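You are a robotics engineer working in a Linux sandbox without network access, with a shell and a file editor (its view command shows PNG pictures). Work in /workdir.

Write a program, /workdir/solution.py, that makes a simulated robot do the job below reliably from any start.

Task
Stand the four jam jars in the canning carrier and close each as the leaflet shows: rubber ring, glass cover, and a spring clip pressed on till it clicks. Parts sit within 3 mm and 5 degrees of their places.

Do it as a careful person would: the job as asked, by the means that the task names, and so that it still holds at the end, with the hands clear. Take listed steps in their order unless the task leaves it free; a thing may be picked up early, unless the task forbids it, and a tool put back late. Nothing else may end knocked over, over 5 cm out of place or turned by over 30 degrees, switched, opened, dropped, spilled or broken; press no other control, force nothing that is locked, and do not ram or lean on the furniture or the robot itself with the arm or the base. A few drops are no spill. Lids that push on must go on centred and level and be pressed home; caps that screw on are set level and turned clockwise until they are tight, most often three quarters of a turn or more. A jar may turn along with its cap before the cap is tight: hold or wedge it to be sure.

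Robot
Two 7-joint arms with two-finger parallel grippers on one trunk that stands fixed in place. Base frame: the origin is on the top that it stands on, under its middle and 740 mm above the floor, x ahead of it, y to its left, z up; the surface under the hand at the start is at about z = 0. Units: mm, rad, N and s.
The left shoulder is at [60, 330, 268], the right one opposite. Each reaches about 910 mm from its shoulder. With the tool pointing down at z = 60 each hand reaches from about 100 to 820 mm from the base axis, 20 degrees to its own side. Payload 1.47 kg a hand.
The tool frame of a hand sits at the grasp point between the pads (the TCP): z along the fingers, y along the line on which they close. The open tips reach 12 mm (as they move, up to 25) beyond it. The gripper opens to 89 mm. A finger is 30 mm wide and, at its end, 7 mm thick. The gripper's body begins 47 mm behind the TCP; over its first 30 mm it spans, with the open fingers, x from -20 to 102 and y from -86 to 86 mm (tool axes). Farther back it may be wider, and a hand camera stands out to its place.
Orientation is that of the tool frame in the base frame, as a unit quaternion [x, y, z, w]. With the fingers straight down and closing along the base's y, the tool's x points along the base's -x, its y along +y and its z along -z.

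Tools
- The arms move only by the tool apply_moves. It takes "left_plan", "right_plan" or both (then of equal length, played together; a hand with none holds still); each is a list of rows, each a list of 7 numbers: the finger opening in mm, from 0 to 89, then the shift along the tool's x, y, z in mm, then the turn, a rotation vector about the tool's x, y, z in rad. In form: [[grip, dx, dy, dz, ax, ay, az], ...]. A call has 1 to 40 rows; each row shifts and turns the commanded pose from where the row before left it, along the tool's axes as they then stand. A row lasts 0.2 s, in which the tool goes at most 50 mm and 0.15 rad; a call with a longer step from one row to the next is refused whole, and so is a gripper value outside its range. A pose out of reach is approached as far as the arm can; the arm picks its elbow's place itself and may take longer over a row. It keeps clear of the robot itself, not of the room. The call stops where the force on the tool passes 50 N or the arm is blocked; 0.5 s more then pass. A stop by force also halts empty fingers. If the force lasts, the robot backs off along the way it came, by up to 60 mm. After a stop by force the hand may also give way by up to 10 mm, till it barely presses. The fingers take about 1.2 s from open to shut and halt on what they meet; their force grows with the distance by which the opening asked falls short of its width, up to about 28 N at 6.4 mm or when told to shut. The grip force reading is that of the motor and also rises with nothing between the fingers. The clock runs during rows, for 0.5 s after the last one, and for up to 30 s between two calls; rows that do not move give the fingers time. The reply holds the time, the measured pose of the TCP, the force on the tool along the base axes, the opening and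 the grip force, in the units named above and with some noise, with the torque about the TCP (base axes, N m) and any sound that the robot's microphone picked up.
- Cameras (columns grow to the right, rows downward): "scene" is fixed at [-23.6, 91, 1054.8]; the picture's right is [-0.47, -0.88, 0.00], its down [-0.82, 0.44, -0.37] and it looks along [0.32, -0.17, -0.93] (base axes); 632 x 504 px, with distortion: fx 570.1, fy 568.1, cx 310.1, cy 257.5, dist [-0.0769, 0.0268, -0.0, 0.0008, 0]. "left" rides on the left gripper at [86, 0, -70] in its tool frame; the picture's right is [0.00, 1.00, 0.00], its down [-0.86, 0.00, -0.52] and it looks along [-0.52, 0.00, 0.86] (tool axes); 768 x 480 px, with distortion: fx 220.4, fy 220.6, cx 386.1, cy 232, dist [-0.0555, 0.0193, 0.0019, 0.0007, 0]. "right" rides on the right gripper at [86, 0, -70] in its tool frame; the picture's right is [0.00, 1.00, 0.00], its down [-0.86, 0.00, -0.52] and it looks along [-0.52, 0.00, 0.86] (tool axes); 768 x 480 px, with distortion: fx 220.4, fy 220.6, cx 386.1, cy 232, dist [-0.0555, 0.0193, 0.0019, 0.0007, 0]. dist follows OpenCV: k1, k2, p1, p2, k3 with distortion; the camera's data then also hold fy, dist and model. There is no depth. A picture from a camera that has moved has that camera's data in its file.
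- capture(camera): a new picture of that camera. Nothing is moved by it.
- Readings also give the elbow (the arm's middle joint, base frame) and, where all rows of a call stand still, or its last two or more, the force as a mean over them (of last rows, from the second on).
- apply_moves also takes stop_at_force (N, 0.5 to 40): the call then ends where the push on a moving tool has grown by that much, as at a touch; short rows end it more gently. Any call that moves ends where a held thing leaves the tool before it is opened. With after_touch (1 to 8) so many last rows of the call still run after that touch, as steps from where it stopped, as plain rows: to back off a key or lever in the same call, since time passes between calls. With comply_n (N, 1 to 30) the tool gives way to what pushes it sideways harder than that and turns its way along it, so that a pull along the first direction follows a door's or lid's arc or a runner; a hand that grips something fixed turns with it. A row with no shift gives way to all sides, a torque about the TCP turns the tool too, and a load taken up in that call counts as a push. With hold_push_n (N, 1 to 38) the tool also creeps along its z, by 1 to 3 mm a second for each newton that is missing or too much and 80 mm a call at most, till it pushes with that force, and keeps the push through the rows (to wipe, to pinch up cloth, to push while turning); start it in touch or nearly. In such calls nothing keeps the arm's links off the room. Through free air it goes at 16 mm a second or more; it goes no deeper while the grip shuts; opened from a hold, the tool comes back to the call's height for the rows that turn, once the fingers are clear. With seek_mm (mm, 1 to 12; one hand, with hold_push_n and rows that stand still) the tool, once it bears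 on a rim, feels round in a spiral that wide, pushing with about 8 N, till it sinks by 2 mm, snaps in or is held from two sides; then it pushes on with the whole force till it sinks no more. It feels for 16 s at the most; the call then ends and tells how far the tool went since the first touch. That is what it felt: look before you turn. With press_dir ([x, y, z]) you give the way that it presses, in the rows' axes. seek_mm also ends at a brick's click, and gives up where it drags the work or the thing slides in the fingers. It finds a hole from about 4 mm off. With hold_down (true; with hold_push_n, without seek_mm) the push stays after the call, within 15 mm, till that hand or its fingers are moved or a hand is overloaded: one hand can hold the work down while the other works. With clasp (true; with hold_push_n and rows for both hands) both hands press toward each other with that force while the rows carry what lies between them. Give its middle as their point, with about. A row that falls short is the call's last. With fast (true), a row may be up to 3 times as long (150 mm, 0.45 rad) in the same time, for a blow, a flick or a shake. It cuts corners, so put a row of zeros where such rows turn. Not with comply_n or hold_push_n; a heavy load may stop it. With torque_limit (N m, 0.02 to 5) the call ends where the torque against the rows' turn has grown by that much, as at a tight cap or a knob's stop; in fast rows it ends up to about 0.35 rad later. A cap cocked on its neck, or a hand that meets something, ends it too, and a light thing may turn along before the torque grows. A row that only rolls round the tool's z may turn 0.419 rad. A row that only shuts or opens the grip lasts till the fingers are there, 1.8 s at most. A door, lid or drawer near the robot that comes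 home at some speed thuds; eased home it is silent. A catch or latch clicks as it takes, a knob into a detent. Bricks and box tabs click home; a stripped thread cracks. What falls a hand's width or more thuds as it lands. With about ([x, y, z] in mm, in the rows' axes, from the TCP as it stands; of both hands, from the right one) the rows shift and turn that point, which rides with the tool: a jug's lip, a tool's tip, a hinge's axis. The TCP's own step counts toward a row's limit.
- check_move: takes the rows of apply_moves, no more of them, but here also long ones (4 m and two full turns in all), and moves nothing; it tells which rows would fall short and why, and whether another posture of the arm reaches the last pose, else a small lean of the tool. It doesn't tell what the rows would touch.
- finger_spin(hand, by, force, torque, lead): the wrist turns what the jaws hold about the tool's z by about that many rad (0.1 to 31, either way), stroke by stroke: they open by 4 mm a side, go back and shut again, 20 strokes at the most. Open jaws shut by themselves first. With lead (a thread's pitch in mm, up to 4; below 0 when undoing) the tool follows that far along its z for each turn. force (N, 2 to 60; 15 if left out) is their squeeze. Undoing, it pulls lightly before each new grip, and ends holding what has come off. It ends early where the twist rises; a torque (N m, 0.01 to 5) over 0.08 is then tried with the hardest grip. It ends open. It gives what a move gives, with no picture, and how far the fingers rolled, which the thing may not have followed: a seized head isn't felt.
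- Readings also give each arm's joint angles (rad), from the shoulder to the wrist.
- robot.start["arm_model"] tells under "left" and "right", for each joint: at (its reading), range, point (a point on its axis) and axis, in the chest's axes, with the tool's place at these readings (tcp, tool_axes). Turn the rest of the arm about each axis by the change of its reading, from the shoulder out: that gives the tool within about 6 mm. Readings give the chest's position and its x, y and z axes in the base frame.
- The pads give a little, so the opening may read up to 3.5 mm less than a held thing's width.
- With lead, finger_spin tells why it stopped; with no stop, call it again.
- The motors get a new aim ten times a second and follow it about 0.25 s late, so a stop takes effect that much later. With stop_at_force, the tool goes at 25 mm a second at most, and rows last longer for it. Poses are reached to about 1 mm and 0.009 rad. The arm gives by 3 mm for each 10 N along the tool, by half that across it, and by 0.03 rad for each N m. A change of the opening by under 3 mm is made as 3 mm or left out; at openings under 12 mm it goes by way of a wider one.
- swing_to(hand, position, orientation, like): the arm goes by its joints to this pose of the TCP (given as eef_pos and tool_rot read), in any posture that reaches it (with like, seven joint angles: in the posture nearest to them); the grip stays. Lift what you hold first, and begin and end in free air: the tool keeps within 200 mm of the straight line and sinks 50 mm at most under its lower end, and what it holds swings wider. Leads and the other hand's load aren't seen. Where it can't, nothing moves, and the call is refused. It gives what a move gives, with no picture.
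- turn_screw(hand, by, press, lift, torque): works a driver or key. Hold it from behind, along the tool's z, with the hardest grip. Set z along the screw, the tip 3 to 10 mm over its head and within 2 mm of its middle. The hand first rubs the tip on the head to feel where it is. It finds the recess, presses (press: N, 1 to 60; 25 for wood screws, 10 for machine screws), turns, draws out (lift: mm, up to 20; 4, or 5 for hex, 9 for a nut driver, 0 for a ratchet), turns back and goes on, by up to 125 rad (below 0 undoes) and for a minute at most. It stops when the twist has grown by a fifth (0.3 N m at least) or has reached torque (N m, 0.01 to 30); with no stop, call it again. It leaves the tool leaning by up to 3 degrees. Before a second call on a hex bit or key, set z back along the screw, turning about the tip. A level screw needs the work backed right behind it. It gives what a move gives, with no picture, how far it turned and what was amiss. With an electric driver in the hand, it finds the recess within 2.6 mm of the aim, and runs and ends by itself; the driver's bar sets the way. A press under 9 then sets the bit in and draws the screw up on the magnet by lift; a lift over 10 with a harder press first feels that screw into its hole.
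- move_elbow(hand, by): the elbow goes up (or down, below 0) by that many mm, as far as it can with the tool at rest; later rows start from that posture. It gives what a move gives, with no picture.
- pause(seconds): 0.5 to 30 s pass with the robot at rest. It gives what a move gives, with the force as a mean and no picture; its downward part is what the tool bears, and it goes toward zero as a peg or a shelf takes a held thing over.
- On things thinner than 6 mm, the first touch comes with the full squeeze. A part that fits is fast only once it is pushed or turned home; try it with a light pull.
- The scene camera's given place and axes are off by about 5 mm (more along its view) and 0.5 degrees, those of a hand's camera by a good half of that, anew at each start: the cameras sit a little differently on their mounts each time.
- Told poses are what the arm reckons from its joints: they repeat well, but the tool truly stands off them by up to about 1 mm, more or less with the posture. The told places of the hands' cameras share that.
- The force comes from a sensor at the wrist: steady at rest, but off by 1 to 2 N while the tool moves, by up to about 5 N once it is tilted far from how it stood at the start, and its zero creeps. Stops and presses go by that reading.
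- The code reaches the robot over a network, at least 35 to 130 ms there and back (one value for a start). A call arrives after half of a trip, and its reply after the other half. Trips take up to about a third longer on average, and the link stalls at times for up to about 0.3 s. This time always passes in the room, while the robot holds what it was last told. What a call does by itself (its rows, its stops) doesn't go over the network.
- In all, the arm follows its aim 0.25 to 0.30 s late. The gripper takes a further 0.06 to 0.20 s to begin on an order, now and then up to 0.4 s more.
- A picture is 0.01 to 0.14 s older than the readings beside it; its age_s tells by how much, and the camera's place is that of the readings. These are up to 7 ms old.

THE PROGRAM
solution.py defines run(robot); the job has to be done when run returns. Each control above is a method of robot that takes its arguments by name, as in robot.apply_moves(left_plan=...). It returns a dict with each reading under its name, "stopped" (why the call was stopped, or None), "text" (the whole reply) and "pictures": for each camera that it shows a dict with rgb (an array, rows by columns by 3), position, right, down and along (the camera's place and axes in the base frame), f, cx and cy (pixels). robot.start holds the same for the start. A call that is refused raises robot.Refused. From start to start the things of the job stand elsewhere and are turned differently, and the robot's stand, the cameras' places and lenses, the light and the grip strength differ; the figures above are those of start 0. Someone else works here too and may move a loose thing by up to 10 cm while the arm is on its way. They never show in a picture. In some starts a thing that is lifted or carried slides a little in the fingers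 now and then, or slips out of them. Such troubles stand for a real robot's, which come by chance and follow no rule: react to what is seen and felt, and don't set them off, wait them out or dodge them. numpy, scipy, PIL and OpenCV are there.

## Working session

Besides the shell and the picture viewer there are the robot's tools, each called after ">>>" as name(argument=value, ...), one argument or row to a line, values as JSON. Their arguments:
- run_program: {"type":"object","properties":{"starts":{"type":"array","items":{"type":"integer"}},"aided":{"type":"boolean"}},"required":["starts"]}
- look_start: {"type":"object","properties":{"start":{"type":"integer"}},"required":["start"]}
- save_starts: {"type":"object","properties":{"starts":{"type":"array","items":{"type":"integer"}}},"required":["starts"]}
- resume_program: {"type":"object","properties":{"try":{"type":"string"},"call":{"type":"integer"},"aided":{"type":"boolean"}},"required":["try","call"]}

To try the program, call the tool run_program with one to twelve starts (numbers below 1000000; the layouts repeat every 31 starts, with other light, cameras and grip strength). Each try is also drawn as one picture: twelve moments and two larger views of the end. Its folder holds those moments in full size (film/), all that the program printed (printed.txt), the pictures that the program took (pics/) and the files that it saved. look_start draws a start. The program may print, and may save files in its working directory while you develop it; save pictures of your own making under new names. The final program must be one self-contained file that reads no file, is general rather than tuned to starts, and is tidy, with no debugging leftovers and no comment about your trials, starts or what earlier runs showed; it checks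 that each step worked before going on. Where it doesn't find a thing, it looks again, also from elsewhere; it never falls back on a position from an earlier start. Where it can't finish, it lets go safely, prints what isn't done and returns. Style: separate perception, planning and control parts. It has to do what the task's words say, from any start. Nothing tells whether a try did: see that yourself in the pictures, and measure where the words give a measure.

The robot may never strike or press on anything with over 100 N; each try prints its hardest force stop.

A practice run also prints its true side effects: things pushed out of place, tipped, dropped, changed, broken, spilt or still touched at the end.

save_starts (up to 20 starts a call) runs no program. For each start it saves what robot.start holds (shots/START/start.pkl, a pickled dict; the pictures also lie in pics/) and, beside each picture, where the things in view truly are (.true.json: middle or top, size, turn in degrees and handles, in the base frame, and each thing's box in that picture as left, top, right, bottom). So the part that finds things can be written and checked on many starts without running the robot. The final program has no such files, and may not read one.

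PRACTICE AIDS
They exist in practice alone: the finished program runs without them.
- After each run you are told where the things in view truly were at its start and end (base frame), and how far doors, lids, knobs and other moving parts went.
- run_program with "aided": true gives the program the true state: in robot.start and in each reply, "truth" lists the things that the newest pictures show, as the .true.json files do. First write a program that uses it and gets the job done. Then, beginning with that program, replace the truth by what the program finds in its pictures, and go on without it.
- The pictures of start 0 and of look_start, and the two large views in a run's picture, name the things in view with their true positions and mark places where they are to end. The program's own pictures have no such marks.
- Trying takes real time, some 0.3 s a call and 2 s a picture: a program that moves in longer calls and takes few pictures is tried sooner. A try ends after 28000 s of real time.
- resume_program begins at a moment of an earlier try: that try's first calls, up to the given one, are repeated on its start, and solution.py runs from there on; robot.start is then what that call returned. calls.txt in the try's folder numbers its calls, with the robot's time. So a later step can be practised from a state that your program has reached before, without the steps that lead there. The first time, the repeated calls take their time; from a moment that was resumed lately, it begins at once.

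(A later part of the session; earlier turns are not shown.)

>>> run_program(
  starts=[73,92,69,68,70,74,85,88],
  aided=true,
)

```text
start 73: the program ran to its end; ended at 1039 s after 859 calls; force stops 0; side effects: none; picture: runs/023_start73/film.png
truly, at the start (base frame, mm): canning carrier middle [330.0, -250.0, 33.0], turned -90.0 degrees; fresh jam jar middle [242.0, 207.0, 38.0], turned 75.0 degrees; rubber sealing ring middle [284.0, -457.0, 17.0], turned -87.0 degrees; glass cover middle [113.0, -17.0, 6.0], turned 134.0 degrees; fresh jam jar middle [519.0, 44.0, 38.0], turned 44.0 degrees; rubber sealing ring middle [281.0, -541.0, 17.0], turned -90.0 degrees; glass cover middle [398.0, 175.0, 6.0], turned -140.0 degrees; fresh jam jar middle [520.0, -92.0, 38.0], turned 162.0 degrees; rubber sealing ring middle [370.0, -455.0, 17.0], turned -90.0 degrees; glass cover middle [417.0, -93.0, 6.0], turned -86.0 degrees; fresh jam jar middle [496.0, -224.0, 38.0], turned -111.0 degrees; rubber sealing ring middle [370.0, -545.0, 17.0], turned -90.0 degrees; glass cover middle [316.0, -44.0, 6.0], turned -137.0 degrees; spring clip middle [375.0, -664.0, 7.0], turned 152.0 degrees; spring clip middle [163.0, -312.0, 7.0], turned -89.0 degrees; spring clip middle [130.0, -596.0, 7.0], turned -67.0 degrees
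truly, at the end (base frame, mm): canning carrier middle [330.0, -250.0, 33.0], turned -90.0 degrees; fresh jam jar middle [373.0, -293.0, 43.0], turned 45.0 degrees; rubber sealing ring middle [367.0, -206.0, 75.0], turned -90.0 degrees; glass cover middle [285.0, -293.0, 82.0], turned -151.0 degrees; fresh jam jar middle [372.0, -206.0, 43.0], turned 14.0 degrees; rubber sealing ring middle [281.0, -293.0, 75.0], turned -89.0 degrees; glass cover middle [372.0, -206.0, 82.0], turned -155.0 degrees; fresh jam jar middle [286.0, -293.0, 43.0], turned 132.0 degrees; rubber sealing ring middle [368.0, -293.0, 75.0], turned -89.0 degrees; glass cover middle [285.0, -207.0, 82.0], turned -71.0 degrees; fresh jam jar middle [286.0, -207.0, 43.0], turned -81.0 degrees; rubber sealing ring middle [280.0, -207.0, 75.0], turned -89.0 degrees; glass cover middle [372.0, -293.0, 82.0], turned -137.0 degrees; spring clip middle [286.0, -207.0, 82.0], turned 90.0 degrees; spring clip middle [373.0, -293.0, 82.0], turned -90.0 degrees; spring clip middle [286.0, -293.0, 82.0], turned 90.0 degrees

start 92: the program ran to its end; ended at 827 s after 764 calls; force stops 0; side effects: none; picture: runs/023_start92/film.png
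truly, at the start (base frame, mm): canning carrier middle [239.0, -79.0, 33.0], turned -95.0 degrees; rubber sealing ring middle [186.0, -261.0, 17.0], turned -96.0 degrees; glass cover middle [446.0, 201.0, 6.0], turned -40.0 degrees; fresh jam jar middle [416.0, 332.0, 38.0], turned -85.0 degrees; rubber sealing ring middle [180.0, -345.0, 17.0], turned -90.0 degrees; glass cover middle [234.0, 233.0, 6.0], turned 121.0 degrees; fresh jam jar middle [204.0, 139.0, 38.0], turned 29.0 degrees; rubber sealing ring middle [270.0, -255.0, 17.0], turned -90.0 degrees; glass cover middle [410.0, 22.0, 6.0], turned 43.0 degrees; fresh jam jar middle [-8.0, 161.0, 38.0], turned -137.0 degrees; rubber sealing ring middle [271.0, -338.0, 17.0], turned -87.0 degrees; glass cover middle [339.0, 154.0, 6.0], turned -140.0 degrees; spring clip middle [470.0, -243.0, 7.0], turned -84.0 degrees; spring clip middle [449.0, -108.0, 7.0], turned 144.0 degrees; spring clip middle [468.0, -378.0, 7.0], turned -92.0 degrees; spring clip middle [386.0, -411.0, 7.0], turned -48.0 degrees
truly, at the end (base frame, mm): canning carrier middle [239.0, -79.0, 33.0], turned -95.0 degrees; fresh jam jar middle [278.0, -126.0, 43.0], turned -80.0 degrees; rubber sealing ring middle [187.0, -117.0, 75.0], turned -95.0 degrees; glass cover middle [446.0, 201.0, 6.0], turned -40.0 degrees; fresh jam jar middle [285.0, -41.0, 43.0], turned -149.0 degrees; rubber sealing ring middle [180.0, -345.0, 17.0], turned -90.0 degrees; glass cover middle [234.0, 233.0, 6.0], turned 121.0 degrees; fresh jam jar middle [191.0, -117.0, 43.0], turned 10.0 degrees; rubber sealing ring middle [279.0, -41.0, 75.0], turned -95.0 degrees; glass cover middle [410.0, 22.0, 6.0], turned 43.0 degrees; fresh jam jar middle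 [199.0, -32.0, 43.0], turned 53.0 degrees; rubber sealing ring middle [273.0, -126.0, 75.0], turned -94.0 degrees; glass cover middle [339.0, 154.0, 6.0], turned -140.0 degrees; spring clip middle [470.0, -243.0, 7.0], turned -84.0 degrees; spring clip middle [449.0, -108.0, 7.0], turned 144.0 degrees; spring clip middle [468.0, -378.0, 7.0], turned -92.0 degrees
Not done, because the rings took too many moves. Not in place: 1 of the rings, 4 of the covers, 4 of the clips.

start 69: the program ran to its end; ended at 1083 s after 879 calls; force stops 0; side effects: none; picture: runs/023_start69/film.png
truly, at the start (base frame, mm): canning carrier middle [194.0, 5.0, 33.0], turned -22.0 degrees; fresh jam jar middle [340.0, 293.0, 38.0], turned -89.0 degrees; rubber sealing ring middle [230.0, -215.0, 17.0], turned -90.0 degrees; glass cover middle [280.0, 203.0, 6.0], turned 137.0 degrees; fresh jam jar middle [377.0, 370.0, 38.0], turned 73.0 degrees; rubber sealing ring middle [228.0, -289.0, 17.0], turned -90.0 degrees; glass cover middle [28.0, 215.0, 6.0], turned 10.0 degrees; fresh jam jar middle [385.0, 92.0, 38.0], turned -83.0 degrees; rubber sealing ring middle [320.0, -205.0, 17.0], turned -90.0 degrees; glass cover middle [387.0, 170.0, 6.0], turned 93.0 degrees; fresh jam jar middle [524.0, 255.0, 38.0], turned -106.0 degrees; rubber sealing ring middle [321.0, -287.0, 17.0], turned -88.0 degrees; glass cover middle [470.0, 59.0, 6.0], turned 23.0 degrees; spring clip middle [375.0, -446.0, 7.0], turned -17.0 degrees; spring clip middle [383.0, -8.0, 7.0], turned 84.0 degrees; spring clip middle [417.0, -250.0, 7.0], turned 70.0 degrees
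truly, at the end (base frame, mm): canning carrier middle [195.0, 5.0, 33.0], turned -22.0 degrees; fresh jam jar middle [140.0, -19.0, 43.0], turned -141.0 degrees; rubber sealing ring middle [142.0, -14.0, 75.0], turned 157.0 degrees; glass cover middle [221.0, -51.0, 82.0], turned 102.0 degrees; fresh jam jar middle [220.0, -51.0, 43.0], turned -98.0 degrees; rubber sealing ring middle [251.0, 32.0, 75.0], turned 157.0 degrees; glass cover middle [141.0, -18.0, 82.0], turned 33.0 degrees; fresh jam jar middle [172.0, 60.0, 43.0], turned -90.0 degrees; rubber sealing ring middle [222.0, -47.0, 75.0], turned 159.0 degrees; glass cover middle [173.0, 60.0, 82.0], turned 56.0 degrees; fresh jam jar middle [250.0, 28.0, 43.0], turned -150.0 degrees; rubber sealing ring middle [174.0, 64.0, 75.0], turned 159.0 degrees; glass cover middle [249.0, 28.0, 82.0], turned 0.0 degrees; spring clip middle [172.0, 60.0, 82.0], turned -22.0 degrees; spring clip middle [220.0, -51.0, 82.0], turned 158.0 degrees; spring clip middle [250.0, 28.0, 82.0], turned -23.0 degrees

start 68: the program ran to its end; ended at 982 s after 833 calls; force stops 0; side effects: none; picture: runs/023_start68/film.png
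truly, at the start (base frame, mm): canning carrier middle [264.0, -265.0, 33.0], turned -8.0 degrees; fresh jam jar middle [273.0, -98.0, 38.0], turned 53.0 degrees; rubber sealing ring middle [284.0, -461.0, 17.0], turned -94.0 degrees; glass cover middle [617.0, -47.0, 6.0], turned -56.0 degrees; fresh jam jar middle [414.0, 116.0, 38.0], turned 164.0 degrees; rubber sealing ring middle [280.0, -545.0, 17.0], turned -90.0 degrees; glass cover middle [207.0, 207.0, 6.0], turned 48.0 degrees; fresh jam jar middle [433.0, -139.0, 38.0], turned -84.0 degrees; rubber sealing ring middle [370.0, -455.0, 17.0], turned -90.0 degrees; glass cover middle [305.0, 77.0, 6.0], turned 30.0 degrees; fresh jam jar middle [462.0, 5.0, 38.0], turned 12.0 degrees; rubber sealing ring middle [370.0, -545.0, 17.0], turned -90.0 degrees; glass cover middle [105.0, 31.0, 6.0], turned -56.0 degrees; spring clip middle [485.0, -451.0, 7.0], turned -160.0 degrees; spring clip middle [497.0, -574.0, 7.0], turned -98.0 degrees; spring clip middle [448.0, -280.0, 7.0], turned -85.0 degrees
truly, at the end (base frame, mm): canning carrier middle [264.0, -265.0, 33.0], turned -8.0 degrees; fresh jam jar middle [215.0, -303.0, 43.0], turned 60.0 degrees; rubber sealing ring middle [311.0, -234.0, 75.0], turned -8.0 degrees; glass cover middle [215.0, -304.0, 82.0], turned -19.0 degrees; fresh jam jar middle [312.0, -230.0, 43.0], turned 126.0 degrees; rubber sealing ring middle [298.0, -318.0, 75.0], turned -11.0 degrees; glass cover middle [312.0, -229.0, 82.0], turned 10.0 degrees; fresh jam jar middle [299.0, -314.0, 43.0], turned 177.0 degrees; rubber sealing ring middle [226.0, -222.0, 75.0], turned -8.0 degrees; glass cover middle [299.0, -314.0, 82.0], turned -102.0 degrees; fresh jam jar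 middle [227.0, -218.0, 43.0], turned 93.0 degrees; rubber sealing ring middle [214.0, -308.0, 75.0], turned -7.0 degrees; glass cover middle [228.0, -218.0, 82.0], turned -109.0 degrees; spring clip middle [227.0, -218.0, 82.0], turned -8.0 degrees; spring clip middle [312.0, -230.0, 82.0], turned -8.0 degrees; spring clip middle [299.0, -314.0, 82.0], turned -8.0 degrees

start 70: the program ran to its end; ended at 690 s after 562 calls; force stops 0; side effects: none; picture: runs/023_start70/film.png
truly, at the start (base frame, mm): canning carrier middle [371.0, 42.0, 33.0], turned -93.0 degrees; fresh jam jar middle [158.0, 381.0, 38.0], turned 145.0 degrees; rubber sealing ring middle [283.0, -159.0, 17.0], turned -95.0 degrees; glass cover middle [240.0, 239.0, 6.0], turned -60.0 degrees; fresh jam jar middle [461.0, 382.0, 38.0], turned 77.0 degrees; rubber sealing ring middle [290.0, -243.0, 17.0], turned -88.0 degrees; glass cover middle [191.0, 150.0, 6.0], turned -110.0 degrees; fresh jam jar middle [445.0, 264.0, 38.0], turned 159.0 degrees; rubber sealing ring middle [372.0, -156.0, 17.0], turned -90.0 degrees; glass cover middle [556.0, 203.0, 6.0], turned -100.0 degrees; fresh jam jar middle [329.0, 201.0, 38.0], turned 161.0 degrees; rubber sealing ring middle [370.0, -245.0, 17.0], turned -90.0 degrees; glass cover middle [541.0, 113.0, 6.0], turned 9.0 degrees; spring clip middle [387.0, -412.0, 7.0], turned 30.0 degrees; spring clip middle [552.0, -244.0, 7.0], turned 31.0 degrees; spring clip middle [541.0, -60.0, 7.0], turned -74.0 degrees
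truly, at the end (base frame, mm): canning carrier middle [371.0, 43.0, 33.0], turned -93.0 degrees; fresh jam jar middle [158.0, 381.0, 38.0], turned 145.0 degrees; rubber sealing ring middle [283.0, -159.0, 17.0], turned -95.0 degrees; glass cover middle [240.0, 239.0, 6.0], turned -60.0 degrees; fresh jam jar middle [331.0, 88.0, 43.0], turned 118.0 degrees; rubber sealing ring middle [290.0, -243.0, 17.0], turned -88.0 degrees; glass cover middle [191.0, 150.0, 6.0], turned -110.0 degrees; fresh jam jar middle [327.0, 3.0, 43.0], turned 126.0 degrees; rubber sealing ring middle [372.0, -156.0, 17.0], turned -90.0 degrees; glass cover middle [556.0, 203.0, 6.0], turned -100.0 degrees; fresh jam jar middle [417.0, 84.0, 43.0], turned 158.0 degrees; rubber sealing ring middle [370.0, -245.0, 17.0], turned -90.0 degrees; glass cover middle [541.0, 113.0, 6.0], turned 9.0 degrees; spring clip middle [387.0, -412.0, 7.0], turned 30.0 degrees; spring clip middle [130.0, -195.0, 7.0], turned 66.0 degrees; spring clip middle [552.0, -244.0, 7.0], turned 31.0 degrees
Not done, because the jars took too many moves. Not in place: 1 of the jars, 4 of the rings, 4 of the covers, 4 of the clips.

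start 74: the program ran to its end; ended at 1278 s after 1070 calls; force stops 0; side effects: none; picture: runs/023_start74/film.png
truly, at the start (base frame, mm): canning carrier middle [267.0, -157.0, 33.0], turned 18.0 degrees; fresh jam jar middle [380.0, 165.0, 38.0], turned -14.0 degrees; rubber sealing ring middle [279.0, -371.0, 17.0], turned -89.0 degrees; glass cover middle [70.0, 159.0, 6.0], turned -93.0 degrees; fresh jam jar middle [455.0, 20.0, 38.0], turned -174.0 degrees; rubber sealing ring middle [280.0, -445.0, 17.0], turned -90.0 degrees; glass cover middle [270.0, 50.0, 6.0], turned -27.0 degrees; fresh jam jar middle [399.0, 347.0, 38.0], turned -64.0 degrees; rubber sealing ring middle [370.0, -355.0, 17.0], turned -90.0 degrees; glass cover middle [485.0, 209.0, 6.0], turned -6.0 degrees; fresh jam jar middle [161.0, 28.0, 38.0], turned 138.0 degrees; rubber sealing ring middle [371.0, -438.0, 17.0], turned -92.0 degrees; glass cover middle [373.0, 12.0, 6.0], turned 89.0 degrees; spring clip middle [114.0, -455.0, 7.0], turned 99.0 degrees; spring clip middle [355.0, -555.0, 7.0], turned 42.0 degrees; spring clip middle [518.0, -199.0, 7.0], turned -66.0 degrees
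truly, at the end (base frame, mm): canning carrier middle [268.0, -157.0, 33.0], turned 18.0 degrees; fresh jam jar middle [297.0, -102.0, 43.0], turned -26.0 degrees; rubber sealing ring middle [320.0, -179.0, 75.0], turned -163.0 degrees; glass cover middle [296.0, -102.0, 82.0], turned -91.0 degrees; fresh jam jar middle [214.0, -129.0, 43.0], turned 113.0 degrees; rubber sealing ring middle [295.0, -98.0, 75.0], turned -163.0 degrees; glass cover middle [321.0, -183.0, 82.0], turned -24.0 degrees; fresh jam jar middle [241.0, -211.0, 43.0], turned -106.0 degrees; rubber sealing ring middle [240.0, -206.0, 75.0], turned -162.0 degrees; glass cover middle [241.0, -210.0, 82.0], turned -115.0 degrees; fresh jam jar middle [321.0, -184.0, 43.0], turned 51.0 degrees; rubber sealing ring middle [213.0, -124.0, 75.0], turned -163.0 degrees; glass cover middle [214.0, -128.0, 82.0], turned 107.0 degrees; spring clip middle [321.0, -184.0, 82.0], turned -162.0 degrees; spring clip middle [297.0, -102.0, 82.0], turned -162.0 degrees; spring clip middle [241.0, -211.0, 82.0], turned -162.0 degrees

start 85: the program ran to its end; ended at 1186 s after 948 calls; force stops 0; side effects: none; picture: runs/023_start85/film.png
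truly, at the start (base frame, mm): canning carrier middle [167.0, 156.0, 33.0], turned 92.0 degrees; fresh jam jar middle [293.0, 494.0, 38.0], turned -104.0 degrees; rubber sealing ring middle [289.0, -58.0, 17.0], turned -94.0 degrees; glass cover middle [458.0, 172.0, 6.0], turned 101.0 degrees; fresh jam jar middle [314.0, 329.0, 38.0], turned -169.0 degrees; rubber sealing ring middle [285.0, -142.0, 17.0], turned -90.0 degrees; glass cover middle [162.0, 608.0, 6.0], turned -79.0 degrees; fresh jam jar middle [404.0, 352.0, 38.0], turned 106.0 degrees; rubber sealing ring middle [370.0, -55.0, 17.0], turned -90.0 degrees; glass cover middle [569.0, 111.0, 6.0], turned -177.0 degrees; fresh jam jar middle [509.0, 415.0, 38.0], turned 43.0 degrees; rubber sealing ring middle [370.0, -145.0, 17.0], turned -90.0 degrees; glass cover middle [486.0, 530.0, 6.0], turned 87.0 degrees; spring clip middle [94.0, -84.0, 7.0], turned -7.0 degrees; spring clip middle [441.0, -281.0, 7.0], turned -13.0 degrees; spring clip middle [524.0, 27.0, 7.0], turned -83.0 degrees
truly, at the end (base frame, mm): canning carrier middle [167.0, 156.0, 33.0], turned 92.0 degrees; fresh jam jar middle [122.0, 199.0, 43.0], turned -147.0 degrees; rubber sealing ring middle [207.0, 116.0, 75.0], turned -88.0 degrees; glass cover middle [207.0, 201.0, 82.0], turned 104.0 degrees; fresh jam jar middle [212.0, 116.0, 43.0], turned 118.0 degrees; rubber sealing ring middle [121.0, 114.0, 75.0], turned -89.0 degrees; glass cover middle [126.0, 114.0, 82.0], turned 164.0 degrees; fresh jam jar middle [126.0, 113.0, 43.0], turned 65.0 degrees; rubber sealing ring middle [202.0, 201.0, 75.0], turned -88.0 degrees; glass cover middle [122.0, 199.0, 82.0], turned -174.0 degrees; fresh jam jar middle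 [207.0, 201.0, 43.0], turned 106.0 degrees; rubber sealing ring middle [117.0, 199.0, 75.0], turned -88.0 degrees; glass cover middle [212.0, 117.0, 82.0], turned -76.0 degrees; spring clip middle [140.0, -147.0, 7.0], turned 72.0 degrees; spring clip middle [126.0, 113.0, 82.0], turned -88.0 degrees; spring clip middle [207.0, 201.0, 82.0], turned 92.0 degrees
Not done, because no clip was found that can be brought to its place. Not in place: 1 of the clips.

start 88: the program ran to its end; ended at 1112 s after 899 calls; force stops 0; side effects: none; picture: runs/023_start88/film.png
truly, at the start (base frame, mm): canning carrier middle [253.0, 141.0, 33.0], turned 148.0 degrees; fresh jam jar middle [124.0, 461.0, 38.0], turned -42.0 degrees; rubber sealing ring middle [279.0, -66.0, 17.0], turned -88.0 degrees; glass cover middle [500.0, 220.0, 6.0], turned 58.0 degrees; fresh jam jar middle [318.0, 604.0, 38.0], turned 96.0 degrees; rubber sealing ring middle [280.0, -145.0, 17.0], turned -90.0 degrees; glass cover middle [173.0, 588.0, 6.0], turned 126.0 degrees; fresh jam jar middle [363.0, 444.0, 38.0], turned -35.0 degrees; rubber sealing ring middle [370.0, -55.0, 17.0], turned -90.0 degrees; glass cover middle [251.0, 380.0, 6.0], turned -111.0 degrees; fresh jam jar middle [481.0, 103.0, 38.0], turned 36.0 degrees; rubber sealing ring middle [370.0, -145.0, 17.0], turned -90.0 degrees; glass cover middle [499.0, 382.0, 6.0], turned 26.0 degrees; spring clip middle [464.0, 12.0, 7.0], turned -124.0 degrees; spring clip middle [425.0, -282.0, 7.0], turned 59.0 degrees; spring clip middle [133.0, -55.0, 7.0], turned 23.0 degrees
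truly, at the end (base frame, mm): canning carrier middle [253.0, 141.0, 33.0], turned 148.0 degrees; fresh jam jar middle [240.0, 200.0, 43.0], turned -30.0 degrees; rubber sealing ring middle [265.0, 78.0, 75.0], turned -31.0 degrees; glass cover middle [313.0, 153.0, 82.0], turned 115.0 degrees; fresh jam jar middle [313.0, 154.0, 43.0], turned 19.0 degrees; rubber sealing ring middle [311.0, 150.0, 75.0], turned -31.0 degrees; glass cover middle [240.0, 200.0, 82.0], turned -10.0 degrees; fresh jam jar middle [267.0, 83.0, 43.0], turned -36.0 degrees; rubber sealing ring middle [191.0, 124.0, 75.0], turned -32.0 degrees; glass cover middle [266.0, 82.0, 82.0], turned -22.0 degrees; fresh jam jar middle [194.0, 129.0, 43.0], turned 3.0 degrees; rubber sealing ring middle [237.0, 196.0, 75.0], turned -32.0 degrees; glass cover middle [194.0, 129.0, 82.0], turned -50.0 degrees; spring clip middle [267.0, 83.0, 82.0], turned 148.0 degrees; spring clip middle [194.0, 129.0, 82.0], turned 148.0 degrees; spring clip middle [240.0, 200.0, 82.0], turned 148.0 degrees
```

```bash
cd /workdir; ./ov '023*' | cut -c1-1500
```

```text
023_start68 ('981.6', '2887') <86 ex lying_clip[495,-574]->lying_clip> jaL jaL jaL jaL riR8 riR20 riR8 riR32 coR h1.4 coR coL coL15 ok1.5 clR55> clL NOCLICK42 P-1 clR55> clL P23 clR55> <1279 664 swing_to REFUSED it found no way there; > clL P17 clR> clR55> clR P18 END
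023_start69 ('1082.9', '3302') jaL jaL ok2.2 jaL h14.7 h15.1 jaL riL8 riL8 h5.0 ok1.4 riL8 riL8 coL coL coL ok2.1 coL30 clL55> clL P14 clR55> clL P26 clL> clL55> clL P24 clL> <1436 a clip slipped out of the fingers> clR15> clR55> clR P24 END
023_start70 ('690.5', '1514') jaL jaL jaL jaR15 <309 182 swing_to REFUSED it found no way there; > <311 184 swing_to REFUSED it found no way there; > <313 186 swing_to REFUSED it found no way there; > <314 the arm refused a swing (it found no way the> jaR15 <320 190 swing_to REFUSED it found no way there; > <322 192 swing_to REFUSED it found no way there; > <324 194 swing_to REFUSED it found no way there; > <325 the arm refused a swing (it found no way the> jaR45 <332 199 swing_to REFUSED it found no way there; > <334 201 swing_to REFUSED it found no way there; > <336 203 swing_to REFUSED it found no way there; > <337 the arm refused a swing (it found no way the> jaL45 <347 211 swing_to REFUSED it found no way there; > <349 213 swing_to REFUSED it found no way there; > <351 215 swing_to REFUSED it found no way there; > <352 the arm refused a swing (it found no way the> jaL45 <360 221 swing_to REFUSED it found no way there; > <362 223 swing_to REFUSED it found no way there; > <363 224 swing_to REFUSED it found no way there; > <364 the arm refused a swing (it found no way the> jaR15 <373 231 swing_to REFUSED it found no way there; > <375 233 swing_to REFUSED it found no way there; > <377 235 swing_to REFUSED it found no way there; > <378 the arm refused a swing (it found no way the> jaR15 <384 239 swing_to REFUSED it found no way there; > <386 241 swing_to REFUSED it found no way there; > <388 243 swing_to REFUSED it found no way there; > <389 the arm refused a swing (it found 
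023_start73 ('1038.5', '2910') <80 ex clip[243,825]->nothing> <98 ex clip[249,-860]->nothing> <116 ex lying_clip[375,-666]->lying_clip> clL15> <129 the arm fell short of its goal> clL45> jaL jaL jaR jaR riR8 riR20 riR8 riR8 coR coR coR coR15 clR55> clL P15 clR55> clL P15 clR55> clL P22 clL> clR55> clR P26 END
023_start74 ('1277.5', '3655') jaL jaL jaL jaL ok1.6 riR20 riR8 riR8 h5.9 h5.6 h6.6 riR8 coR coR ok2.1 coR <825 ex cover[484,210]->nothing> <826 a cover is not where it was seen> coL coR15 clL55> clL P16 clL55> clL P19 clR> clL55> <1356 a clip slipped out of the fingers> clR55> clR NOCLICK46 P26 clR30> clL55> clR <1791 a clip slipped out of the fingers> clL P26 END
023_start85 ('1185.5', '3481') jaL jaL jaL15 h14.1 jaL30 riL8 riL20 h1.1 <544 ASKEW ring> riL20 riL8 riL32 coL ok1.5 coL coR coL15 clL55> clL P22 clL55> <1141 a clip slipped out of the fingers> clR55> clL P22 clL> <1353 a clip slipped out of the fingers> clR> clR55> clR P21 <1591 NOMOVE [('clip', [139.0, -146.0])]> <1681 NOMOVE [('clip', [139.0, -146.0])]> <1682 no clip was found that can be brought to its> END
023_start88 ('1112.4', '3258') jaL ok1.6 jaL ok1.5 jaL h14.9 h15.0 h15.2 jaL30 <391 ex jar[128,460]->jar> <392 a jar is not quite where it was seen> jaL30 <480 ASKEW jar> jaR riR8 riR20 riR8 riR8 coR coL <900 ex cover[175,588]->cover> <901 a cover is not quite where it was seen> coL coL ok1.8 coL15 ok1.8 clR55> clL P29 clR55> clL P20 clL> clL55> clL P20 clL> clL55> clL P25 END
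023_start92 ('827.2', '1867') jaL jaL jaR jaL15 <325 ex jar[2,158]->jar> <326 a jar is not quite where it was seen> jaL15 riL8 <428 the arm fell short of its goal> riL8 ok1.5 riL8 <509 the arm fell short of its goal> riL20 riL8 <589 the arm fell short of its goal> riL20 <596 325 swing_to REFUSED it found no way there; > <598 327 swing_to REFUSED it found no way there; > <599 328 swing_to REFUSED it found no way there; > <600 the arm refused a swing (it found no way the> riR32 h6.3 riL20 <686 374 swing_to REFUSED it found no way there; > <688 376 swing_to REFUSED it found no way there; > <690 378 swing_to REFUSED it found no way there; > <691 the arm refused a swing (it found no way the> riR32 <702 387 swing_to REFUSED it found no way there; > <704 389 swing_to REFUSED it found no way there; > <706 391 swing_to REFUSED it found no way there; > <707 the arm refused a swing (it found no way the> riL32 <717 399 swing_to REFUSED it found no way there; > <719 401 swing_to REFUSED it found no way there; > <721 403 swing_to REFUSED it found no way there; > <722 the arm refused a swing (it found no way the> riR32 <732 411 swing_to REFUSED it found no way there; > <734 413 swing_to REFUSED it found no way there; > <736 415 swing_to REFUSED it found no way there; > <737 the arm refused a swing (it found no way the> riL20 <748 424 swing_to REFUSED it found no way there; > <750 426 swing_to REFUSED it found no way there; > <752 428 swing_to REFUSED it found no way there; > <753 the arm re
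```

```bash
cd /workdir && sed -n 300,366p runs/023_start70/log.txt | cut -c1-420 | sed 's/, /,/g' | grep -v "^ *aim" | head -50; grep -h REFUSED runs/023*/log.txt | sed -E 's/^[0-9]+ //; s/\{.*//' | sort | uniq -c
```

```text
177 capture left work
    see  jar s 0.51 d [-0.2,-0.6,0.0] [0.0,0.0] err [-0.0,1.2,-0.5]
PLACED jar [-0.2,-0.55] 0.0
MOVE right jar [160.0,382.0,0.0] -> seat [411.0,-2.0,5.0] tilt 15 w 54 cost 8.88 cpu 0.65
178 swing l [349.7,330.4,520.1] F [0.2,0.3,-0.3] w 77.5 0.1 t 242.7 663 dq 0.00 q [-0.002,-0.41,-0.002,1.566,0.003,1.984,0.002]  
179 apply l [350.0,330.0,519.8] F [0.3,0.1,-0.3] w 77.5 0.0 t 243.7 664   
180 apply r [350.2,-329.9,520.1] F [-0.3,-0.2,0.1] w 78.1 0.1 t 245.1 667   
181 swing r [443.5,168.6,196.6] F [-0.6,-0.2,0.0] w 78.1 0.1 t 247.4 671 dq 0.01 q [0.848,0.534,0.024,1.421,0.141,1.143,-0.78]  
182 swing_to REFUSED it found no way there; nothing moved {'hand': 'right','position': [159.3322862536466,382.44116714390134,169.1999039316878],'like': [1.3449098122036496,0.9687842409011447,0.022131570237973186,0.7904872860774081,0.23933907851832803,1.3084780539164127,-1.3151676771113183],'orientation': [0.25660481229257065,0.9576621969425485,0.03378266443126188,-0.12607862007251908]}
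183 swing r [323.7,298.6,186.2] F [-0.6,0.0,-0.1] w 78.1 0.0 t 248.6 674 dq 0.03 q [1.077,0.754,0.058,1.101,0.162,1.227,-1.035]  
184 swing_to REFUSED it found no way there; nothing moved {'hand': 'right','position': [159.3322862536466,382.44116714390134,169.1999039316878],'like': [1.3449098122036496,0.9687842409011447,0.022131570237973186,0.7904872860774081,0.23933907851832803,1.3084780539164127,-1.3151676771113183],'orientation': [0.25660481229257065,0.9576621969425485,0.03378266443126188,-0.12607862007251908]}
185 swing r [246.1,347.5,177.8] F [-0.4,-0.4,-0.3] w 78.1 0.1 t 249.8 676 dq 0.04 q [1.189,0.86,0.084,0.953,0.169,1.258,-1.161]  
186 swing_to REFUSED it found no way there; nothing moved {'hand': 'right','position': [159.3322862536466,382.44116714390134,169.1999039316878],'like': [1.3449098122036496,0.9687842409011447,0.022131570237973186,0.7904872860774081,0.23933907851832803,1.3084780539164127,-1.3151676771113183],'orientation': [0.25660481229257065,0.9576621969425485,0.03378266443126188,-0.12607862007251908]}
TROUBLE the arm refused a swing (it found no way there; nothing moved)
187 apply r [247.0,346.9,178.8] F [-0.7,-0.2,-0.1] w 78.1 0.1 t 250.9 678   
188 apply r [247.0,346.9,178.7] F [-0.7,-0.2,-0.1] w 78.1 0.1 t 251.7 680   
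MOVE right jar [160.0,382.0,0.0] -> seat [411.0,-2.0,5.0] tilt 15 w 54 cost 11.05 cpu 0.54
189 apply r [247.0,346.9,178.8] F [-0.6,-0.1,-0.1] w 78.1 0.1 t 253.3 684   
190 swing_to REFUSED it found no way there; nothing moved {'hand': 'right','position': [159.3322862536466,382.44116714390134,169.1999039316878],'like': [1.3449526989116292,0.9685088811439666,0.02213159017808941,0.7909601501461117,0.239351030935814,1.3082776447692819,1.826423194160295],'orientation': [0.9576621969425485,-0.2566048122925709,-0.12607862007251908,-0.0337826644312618]}
191 swing r [204.1,366.1,173.9] F [-0.5,-0.1,0.2] w 78.1 0.0 t 255.8 688 dq 0.00 q [1.269,0.913,0.049,0.874,0.208,1.285,0.332]  
192 swing_to REFUSED it found no way there; nothing moved {'hand': 'right','position': [159.3322862536466,382.44116714390134,169.1999039316878],'like': [1.3449526989116292,0.9685088811439666,0.02213159017808941,0.7909601501461117,0.239351030935814,1.3082776447692819,1.826423194160295],'orientation': [0.9576621969425485,-0.2566048122925709,-0.12607862007251908,-0.0337826644312618]}
193 swing r [181.4,374.7,171.7] F [-0.5,-0.2,0.4] w 78.1 0.0 t 257.5 691 dq 0.01 q [1.314,0.937,0.021,0.838,0.237,1.295,1.08]  
194 swing_to REFUSED it found no way there; nothing moved {'hand': 'right','position': [159.3322862536466,382.44116714390134,169.1999039316878],'like': [1.3449526989116292,0.9685088811439666,0.02213159017808941,0.7909601501461117,0.239351030935814,1.3082776447692819,1.826423194160295],'orientation': [0.9576621969425485,-0.2566048122925709,-0.12607862007251908,-0.0337826644312618]}
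TROUBLE the arm refused a swing (it found no way there; nothing moved)
195 apply r [181.7,374.6,171.6] F [-0.4,-0.1,-0.1] w 78.1 0.1 t 258.6 693   
196 apply r [181.7,374.6,171.7] F [-0.4,-0.1,-0.1] w 78.1 0.0 t 259.4 695   
MOVE right jar [160.0,382.0,0.0] -> seat [411.0,-2.0,5.0] tilt 45 w 54 cost 14.84 cpu 0.57
197 apply r [181.7,374.6,171.6] F [-0.5,-0.1,-0.1] w 78.1 0.1 t 261.0 699   
198 swing r [287.3,285.7,183.2] F [-0.8,0.1,0.0] w 78.1 0.1 t 264.4 706 dq 0.05 q [0.96,0.728,0.098,1.223,0.559,1.286,-0.89]  
199 swing_to REFUSED it found no way there; nothing moved {'hand': 'right','position': [158.60878482194255,382.85888089025474,169.6822382194905],'like': [1.1825941310331496,0.8605749721056801,0.07434295206146047,1.1243303917197771,0.8039050299225559,1.1402824502258682,-1.735731060841175],'orientation': [0.23911761839433449,0.8923991008325228,0.09904576054128764,-0.36964381061438606]}
200 swing r [224.8,338.9,177.2] F [-0.3,0.0,0.1] w 78.1 0.1 t 265.7 708 dq 0.04 q [1.047,0.798,0.127,1.171,0.649,1.208,-1.302]  
201 swing_to REFUSED it found no way there; nothing moved {'hand': 'right','position': [158.60878482194255,382.85888089025474,169.6822382194905],'like': [1.1825941310331496,0.8605749721056801,0.07434295206146047,1.1243303917197771,0.8039050299225559,1.1402824502258682,-1.735731060841175],'orientation': [0.23911761839433449,0.8923991008325228,0.09904576054128764,-0.36964381061438606]}
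202 swing r [192.6,362.3,173.2] F [-0.6,0.2,-0.5] w 78.1 0.0 t 266.8 710 dq 0.05 q [1.086,0.831,0.15,1.154,0.693,1.157,-1.506]  
203 swing_to REFUSED it found no way there; nothing moved {'hand': 'right','position': [158.60878482194255,382.85888089025474,169.6822382194905],'like': [1.1825941310331496,0.8605749721056801,0.07434295206146047,1.1243303917197771,0.8039050299225559,1.1402824502258682,-1.735731060841175],'orientation': [0.23911761839433449,0.8923991008325228,0.09904576054128764,-0.36964381061438606]}
TROUBLE the arm refused a swing (it found no way there; nothing moved)
204 apply r [192.2,362.3,173.3] F [-0.6,0.3,-0.1] w 78.1 0.0 t 267.9 712   
205 apply r [192.2,362.3,173.3] F [-0.5,0.3,0.0] w 78.1 0.1 t 268.7 714   
MOVE left jar [160.0,382.0,0.0] -> seat [411.0,-2.0,5.0] tilt 45 w 54 cost 21.12 cpu 0.57
206 swing r [445.8,45.1,390.4] F [-0.4,-0.1,-0.1] w 78.1 0.1 t 271.7 720 dq 0.01 q [0.532,0.215,0.087,1.356,0.346,1.573,-0.75]  
207 swing r [350.2,-329.1,519.7] F [-0.6,-0.3,0.0] w 78.1 0.0 t 274.1 724 dq 0.01 q [0.005,-0.407,-0.002,1.562,-0.002,1.986,0.005]  
208 apply r [349.7,-329.8,519.7] F [-0.6,-0.1,0.0] w 78.1 0.1 t 275.9 728   
209 apply l [350.0,329.9,519.9] F [0.2,-0.4,-0.5] w 77.5 0.1 t 277.0 730   
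210 swing l [294.7,347.1,332.3] F [-0.7,0.5,-0.5] w 77.5 0.1 t 279.4 734 dq 0.03 q [0.047,-0.508,0.017,2.192,-0.126,1.831,1.41]  
211 swing_to REFUSED it found no way there; nothing moved {'hand': 'left','position': [158.60878482194255,382.85888089025474,169.6822382194905],'like': [0.14656708944306152,-0.609782306868504,-0.0016945310490328325,2.8211808789965147,-0.26641147478191884,1.675182852038053,2.839843994253423],'orientation': [0.23911761839433449,0.8923991008325228,0.09904576054128764,-0.36964381061438606]}
212 swing l [235.0,362.0,245.4] F [-1.3,0.4,-0.6] w 77.5 0.0 t 281.1 737 dq 0.02 q [0.112,-0.559,-0.007,2.506,-0.199,1.756,2.131]  
213 swing_to REFUSED it found no way there; nothing moved {'hand': 'left','position': [158.60878482194255,382.85888089025474,169.6822382194905],'like': [0.14656708944306152,-0.609782306868504,-0.0016945310490328325,2.8211808789965147,-0.26641147478191884,1.675182852038053,2.839843994253423],'orientation': [0.23911761839433449,0.8923991008325228,0.09904576054128764,-0.36964381061438606]}
214 swing l [198.6,371.9,205.5] F [-1.8,0.3,-1.0] w 77.5 0.1 t 282.3 739 dq 0.04 q [0.089,-0.585,0.03,2.667,-0.223,1.71,2.47]  
215 swing_to REFUSED it found no way there; nothing moved {'hand': 'left','position': [158.60878482194255,382.85888089025474,169.6822382194905],'like': [0.14656708944306152,-0.609782306868504,-0.0016945310490328325,2.8211808789965147,-0.26641147478191884,1.675182852038053,2.839843994253423],'orientation': [0.23911761839433449,0.8923991008325228,0.09904576054128764,-0.36964381061438606]}
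TROUBLE the arm refused a swing (it found no way there; nothing moved)
216 apply l [198.9,371.5,205.9] F [-1.7,0.2,-1.1] w 77.5 0.1 t 283.4 741   
    214 swing_to REFUSED it found no way there; nothing moved 
```

```bash
cd /workdir && grep -E "MOVE|TROUBLE" runs/023_start70/log.txt | cut -c1-130 | sed -n 4,200p | grep MOVE | awk '{print $2,$3,$4,$5,$6,$8,$9,$10,$13,$17}' | head -24; ./lg 023_start92 405 432 | tail -22; grep -E "MOVE|TROUBLE" runs/023_start92/log.txt | cut -c1-130 | sed -n 6,30p
```

```text
right jar [160.0, 382.0, 0.0] seat [411.0, -2.0, 15 8.88
right jar [160.0, 382.0, 0.0] seat [411.0, -2.0, 15 11.05
right jar [160.0, 382.0, 0.0] seat [411.0, -2.0, 45 14.84
left jar [160.0, 382.0, 0.0] seat [411.0, -2.0, 45 21.12
left jar [160.0, 382.0, 0.0] seat [411.0, -2.0, 45 20.19
right jar [160.0, 382.0, 0.0] seat [411.0, -2.0, 15 23.92
right jar [160.0, 382.0, 0.0] seat [411.0, -2.0, 15 23.05
right jar [160.0, 382.0, 0.0] seat [411.0, -2.0, 45 29.87
left jar [160.0, 382.0, 0.0] seat [411.0, -2.0, 45 31.03
left jar [160.0, 382.0, 0.0] seat [411.0, -2.0, 45 32.19
right jar [160.0, 382.0, 0.0] seat [411.0, -2.0, 15 36.05
right jar [160.0, 382.0, 0.0] seat [411.0, -2.0, 15 37.95
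left jar [160.0, 382.0, 0.0] seat [411.0, -2.0, 45 40.98
left jar [160.0, 382.0, 0.0] seat [411.0, -2.0, 45 44.19
right jar [160.0, 382.0, 0.0] seat [411.0, -2.0, 45 45.9
right jar [160.0, 382.0, 0.0] seat [411.0, -2.0, 15 47.05
left jar [160.0, 382.0, 0.0] seat [411.0, -2.0, 45 50.89
right jar [160.0, 382.0, 0.0] seat [411.0, -2.0, 15 53.98
left jar [160.0, 382.0, 0.0] seat [411.0, -2.0, 45 57.19
left jar [160.0, 382.0, 0.0] seat [411.0, -2.0, 45 59.84
right jar [160.0, 382.0, 0.0] seat [411.0, -2.0, 15 60.05
right jar [160.0, 382.0, 0.0] seat [411.0, -2.0, 45 59.94
right jar [160.0, 382.0, 0.0] seat [411.0, -2.0, 15 68.02
left jar [160.0, 382.0, 0.0] seat [411.0, -2.0, 45 69.19
229 a l [199.8,-31.8,68.8] F [-0.5,-0.2,-1.1] w53.2   aim [0.1,0.3,1.8] 0.31
230 a l [200,-32.1,68.7] F [-1,0.3,2.3] w53.2   aim [0.3,0,2.4] 0.31
HIGH jar -0.83
231 a l [199.9,-32.1,68.7] F [-0.4,-0.3,-0.2] w77.5 
232 a l [200.3,-31.1,172.4] F [-0.3,-0.6,0] w77.5   aim [0.6,1,1.1] 0.18
233 cap
 see jar s 0.39 d [1.1,-0.7,0] [0,0] err [-0.9,0,-0.5]
PLACED jar [1.1,-0.7] 0.0
MOVE left ring [191,-260,15] -> seat [279,-125,73] tilt 8 w 10 cost 6 cpu 0.6
234 a l [200.1,-31.2,172.1] F [-0.1,-0.5,-0.3] w19.5 
235 swing l [149.9,-256.9,93.4] F [-0.4,-0.2,0.2] w19.5 dq 0.02 
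236 a l [150,-256.9,93.6] F [-0.3,-0.2,0.1] w19.5 
237 cap
 see ring s 0.53 d [-1.6,-1.8,0] [0,-1.9] err [-0.4,-0.1,-0.5] yaw 0
238 a l [148.3,-257.6,51.2] F [-0.6,-0.2,0.3] w19.5   aim [0,-0.1,0.3] 0.21
239 cap
 see ring s 0.56 d [-0.2,0,0] [0,0.4] err [-0.6,-0.1,-0.5] yaw 1
240 a l [148.2,-257.5,51.4] F [-0.5,-0.3,0.3] w19.5   aim [0.2,0.3,13] 0.64
TROUBLE the arm fell short of its goal
241 a l [148.2,-257.5,51.3] F [-0.4,-0.1,0.1] w19.5 
242 a l [148.4,-257.9,104.8] F [-0.4,-0.3,0.1] w19.5   aim [0.2,-0.4,-45.2] 0.0
MOVE left ring [277,-337,15] -> seat [279,-125,73] tilt 8 w 10 cost 6.73 cpu 0.73
MOVE left jar [-8.0, 161.0, 0.0] -> seat [201.0, -32.0, 5.0] tilt 15 w 54 cost 4.75 cpu 0.18
MOVE left ring [191.0, -260.0, 15.0] -> seat [279.0, -125.0, 73.0] tilt 8 w 10 cost 6.0 cpu 0.6
TROUBLE the arm fell short of its goal
MOVE left ring [277.0, -337.0, 15.0] -> seat [279.0, -125.0, 73.0] tilt 8 w 10 cost 6.73 cpu 0.73
MOVE left ring [191.0, -260.0, 15.0] -> seat [285.0, -42.0, 73.0] tilt 8 w 10 cost 7.34 cpu 0.48
TROUBLE the arm fell short of its goal
MOVE left ring [276.0, -254.0, 15.0] -> seat [285.0, -42.0, 73.0] tilt 20 w 10 cost 10.23 cpu 0.56
MOVE left ring [191.0, -260.0, 15.0] -> seat [198.0, -32.0, 73.0] tilt 8 w 10 cost 3.15 cpu 0.28
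TROUBLE the arm fell short of its goal
MOVE left ring [186.0, -344.0, 15.0] -> seat [198.0, -32.0, 73.0] tilt 20 w 10 cost 11.93 cpu 0.47
TROUBLE the arm refused a swing (it found no way there; nothing moved)
MOVE right ring [191.0, -260.0, 15.0] -> seat [191.0, -118.0, 73.0] tilt 32 w 10 cost 14.04 cpu 0.44
MOVE left ring [186.0, -344.0, 15.0] -> seat [198.0, -32.0, 73.0] tilt 20 w 10 cost 12.93 cpu 0.16
TROUBLE the arm refused a swing (it found no way there; nothing moved)
MOVE right ring [186.0, -344.0, 15.0] -> seat [198.0, -32.0, 73.0] tilt 32 w 10 cost 19.39 cpu 0.16
TROUBLE the arm refused a swing (it found no way there; nothing moved)
MOVE left ring [186.0, -344.0, 15.0] -> seat [198.0, -32.0, 73.0] tilt 32 w 10 cost 22.69 cpu 0.14
TROUBLE the arm refused a swing (it found no way there; nothing moved)
MOVE right ring [186.0, -344.0, 15.0] -> seat [198.0, -32.0, 73.0] tilt 32 w 10 cost 31.39 cpu 0.17
TROUBLE the arm refused a swing (it found no way there; nothing moved)
MOVE left ring [186.0, -344.0, 15.0] -> seat [198.0, -32.0, 73.0] tilt 20 w 10 cost 33.18 cpu 0.14
TROUBLE the arm refused a swing (it found no way there; nothing moved)
MOVE left ring [186.0, -344.0, 15.0] -> seat [198.0, -32.0, 73.0] tilt 32 w 10 cost 41.93 cpu 0.14
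TROUBLE the arm refused a swing (it found no way there; nothing moved)
MOVE right ring [186.0, -344.0, 15.0] -> seat [198.0, -32.0, 73.0] tilt 32 w 10 cost 43.39 cpu 0.14
```

```bash
cd /workdir && cat dev/t_self2.py dev/t_ref.py dev/data.py | cut -c1-260; ls runs/023_start70 runs/023_start70/film | head -40
```

```text
__name__='x'; exec(open('/workdir/dev/t_self.py').read())
def col(y,top,r=54): return np.array([[60,y,z,r] for z in np.arange(0,top+1,10)])
S=[b for b in B if b['row']>1 and 'body' in b['why'] and b['name']!='pole']
def feats(b,k,g,top):
    tool,pt,ax=ch.forward(b['qs'][k:k+1]); own=placed_balls(b['line'][k:k+1],hand_balls(g)); L=ch.link_balls(pt,ax); C=np.vstack([col(329.8,top),col(-330.2,top)])
    return ball_gaps(own,C)[0],ball_gaps(L[:,7:],C)[0]
for g in (20,40,55,70):
  for top in (140,170,200,268):
    G=np.array([feats(b,b['row']-2,g,top) for b in S]); m=np.minimum(G[:,0],G[:,1]-5); print(g,top,np.percentile(m,[0,10,25,50,75,90,97]).round(),end=' | ')
  print()
A=[b for b in B if b['row']>1 and 'other arm' in b['why']]
for g in (20,55):
    G=np.array([parts(b,b['row']-2,g) for b in A])[:,[0,4]]; print('other arm',g,np.percentile(G.min(1),[0,10,25,50,75,90,100]).round())
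"refused and accepted swings: how far the tool strays"
exec(open('/workdir/dev/env.py').read())
import re,ast
ok=[]
for a in runs(sys.argv[1]):
    st=pickle.load(open(f'/workdir/runs/{a}/start.pkl','rb')); P=Planner(st,World()); q={h:np.array(st[h+'_joint angles']) for h in HANDS}
    for h in HANDS: P.rest(h,P.parking[h][1])
    def stats(h,q0,q1):
        ch=P.chains[h]; Q=np.linspace(q0,q1,30); T,pt,ax=ch.forward(Q); p=T[:,:3,3]; d=p[-1]-p[0]; t=np.clip((p-p[0])@d/(d@d+1e-6),0,1)
        own=placed_balls(T,hand_balls(60)); L=ch.link_balls(pt,ax)
        R=Rotation.from_matrix(T[:,:3,:3]); geo=np.degrees((R[0].inv()*R[-1]).magnitude()); path=np.degrees((R[:-1].inv()*R[1:]).magnitude().sum())
        tl=180-lean(T); up=T[0,2,:3]; tip=np.degrees(np.arccos(np.clip(T[:,2,:3]@up,-1,1))); low=(own[...,2]-own[...,3]).min(1)
        return np.array([geo,path,tl[0],tl[-1],tl.max()-max(tl[0],tl[-1]),tip[-1],tip.max()-tip[-1],min(low[0],low[-1])-low.min(),low.min(),np.abs(q1-q0).max()*57]).round()
    for l in open(f'/workdir/runs/{a}/log.txt'):
        if 'REFUSED' in l and 'swing' in l:
            k=ast.literal_eval(l[l.index('{'):]); h=k['hand']; print(a[-7:],l.split()[0],h[0],stats(h,q[h],np.array(k['like'])))
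        elif ' swing ' in l and ' dq ' in l:
            h={'l':'left','r':'right'}[l.split()[2]]; n=np.array(ast.literal_eval(re.search(r' q (\[.*?\])',l)[1])); ok.append(stats(h,q[h],n)); q[h]=n; (ok[-1][5]>50) and print('   ok',a[-7:],l.split()[0],ok[-1],'w',l.split(' w ')[1][:5])
ok=np.array(ok); print(len(ok),'accepted: min',ok.min(0),'max',ok.max(0)); print(P.chains['left'].limits.T)
import pickle,json,glob,os,cv2,numpy as np
def recs(run):
    R=pickle.load(open(f'/workdir/runs/{run}/rec.pkl','rb'))
    fs=sorted(f for f in glob.glob(f'/workdir/runs/{run}/pics/*.png') if not os.path.basename(f).startswith('000_'))
    fs.sort(key=lambda f:int(os.path.basename(f).split('_')[0]))
    assert len(fs)>=len(R),(len(fs),len(R))
    for r,f in zip(R,fs): r['file']=f; assert r['cam'] in f
    return R
def pic(f):
    f=f['file'] if isinstance(f,dict) else f
    p=json.load(open(f[:-4]+'.json')); p={k:(np.array(v) if isinstance(v,list) else v) for k,v in p.items()}; p['rgb']=cv2.imread(f)[...,::-1].copy(); return p
def start(run):
    i=int(run.split('start')[-1]); f=f'/workdir/runs/{run}/start.pkl'
    return pickle.load(open(f if os.path.exists(f) else f'/workdir/shots/{i}/start.pkl','rb'))
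runs/023_start70:
cal.pkl
calls.txt
film
film.png
log.txt
notes.pkl
pics
printed.txt
rec.pkl
solution.py
start.pkl

runs/023_start70/film:
00_0s.png
01_24s.png
02_67s.png
03_92s.png
04_134s.png
05_168s.png
06_233s.png
07_291s.png
08_359s.png
09_444s.png
10_611s.png
11_690s.png
```

```bash
cd /workdir && cat dev/t_self.py dev/probe.py | cut -c1-330; python3 dev/t_self2.py
```

```text
exec(open('/workdir/dev/env.py').read())
import re
D,rest=pickle.load(open(glob.glob('/workdir/runs/019*/probe.pkl')[0],'rb')); st=pickle.load(open(glob.glob('/workdir/runs/019*/start.pkl')[0],'rb'))
P=Planner(st,World()); P.resting=rest; ch=P.chains['left']; B=[]
for d in D:
    m=re.search(r'\(row (\d+): (.*?); short by ([0-9.]+) mm',d['text']); row,why=(int(m[1]),m[2]) if m else (40,'free')
    if row==1: B.append(dict(d,why='first '+why,row=1)); continue
    q=d['q'][None]; qs=[]
    for p in d['line']: q,good=ch.solve(p[None],q); qs.append(q[0])
    B.append(dict(d,why=why,row=row,qs=np.array(qs)))
def parts(b,k,g=88):
    tool,pt,ax=ch.forward(b['qs'][k:k+1]); own=placed_balls(b['line'][k:k+1],hand_balls(g)); L=ch.link_balls(pt,ax)
    return [ball_gaps(x,y)[0] for x,y in ((own,rest['right']),(own,POLE),(own,ch.column_balls()),(own,L[:,:4]),(L,rest['right']),(L,POLE),(L[:,7:],ch.column_balls()))]
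if __name__=='__main__':
  import collections
  print(collections.Counter((b['name'],b['why'][-22:]) for b in B))
  for name in ('other','pole','own'):
    for g in (88,20):
        G=np.array([parts(b,b['row']-2,g) for b in B if b['name']==name and b['g']==g and b['row']>1 and 'meet' in b['why']])
        if len(G):
            for j in set(G.argmin(1)): print(name,g,'limit',j,(G.argmin(1)==j).sum(),np.percentile(G.min(1)[G.argmin(1)==j],[0,10,50,90,100]).round())

_probed=set()
@_wrap(Job,'feel_home')
def _(old,job,arm,kind,goal,middle):
    if kind not in _probed and kind is not JAR:
        _probed.add(kind); part=goal@inv(arm.hold); top=arm.aim[2,3]-goal[2,3]
        log('KEYS',list(arm.reading))
        for r in {RING:(1.5,),COVER:(1.5,2.5),CLIP:(1.5,3)}[kind]:
            for a in (0,180,90,270):
                d=(part@spin(a))[:2,0]*r; g=shift(*d)@goal
                arm.glide(shift(z=top)@g); high,b=arm.set_down(g,0.5 if kind is RING else 4)
                log('PROBE',kind.name,r,a,'high',high,'bear',(b-middle)@part[:2,:2],'F',arm.force@part[:3,:3],'off',(arm.pose[:2,3]-goal[:2,3])@part[:2,:2])
                arm.glide(shift(z=top)@g,step=5)
        arm.glide(shift(z=top)@goal)
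    return old(job,arm,kind,goal,middle)
20 140 [ 4. 18. 25. 40. 50. 65. 74.] | 20 170 [-2. 16. 23. 31. 47. 53. 72.] | 20 200 [-2. 13. 20. 29. 40. 50. 72.] | 20 268 [-2. 10. 17. 23. 36. 45. 50.] | 
40 140 [ 4. 13. 20. 34. 43. 62. 73.] | 40 170 [-2. 10. 17. 27. 39. 53. 70.] | 40 200 [-2.  9. 14. 25. 35. 45. 70.] | 40 268 [-2.  8. 12. 20. 30. 38. 46.] | 
55 140 [-2.  9. 18. 29. 38. 61. 71.] | 55 170 [-3.  6. 14. 24. 33. 53. 68.] | 55 200 [-3.  5. 10. 22. 32. 41. 68.] | 55 268 [-3.  3.  9. 19. 27. 36. 42.] | 
70 140 [-9.  6. 16. 26. 36. 58. 71.] | 70 170 [-10.   3.  10.  20.  30.  49.  65.] | 70 200 [-10.  -0.   7.  19.  28.  41.  65.] | 70 268 [-10.  -1.   7.  17.  24.  35.  40.] | 
other arm 20 [-15. -11.  -7.  -2.   4.  12.  31.]
other arm 55 [-15. -11.  -7.  -2.   4.  12.  23.]
```

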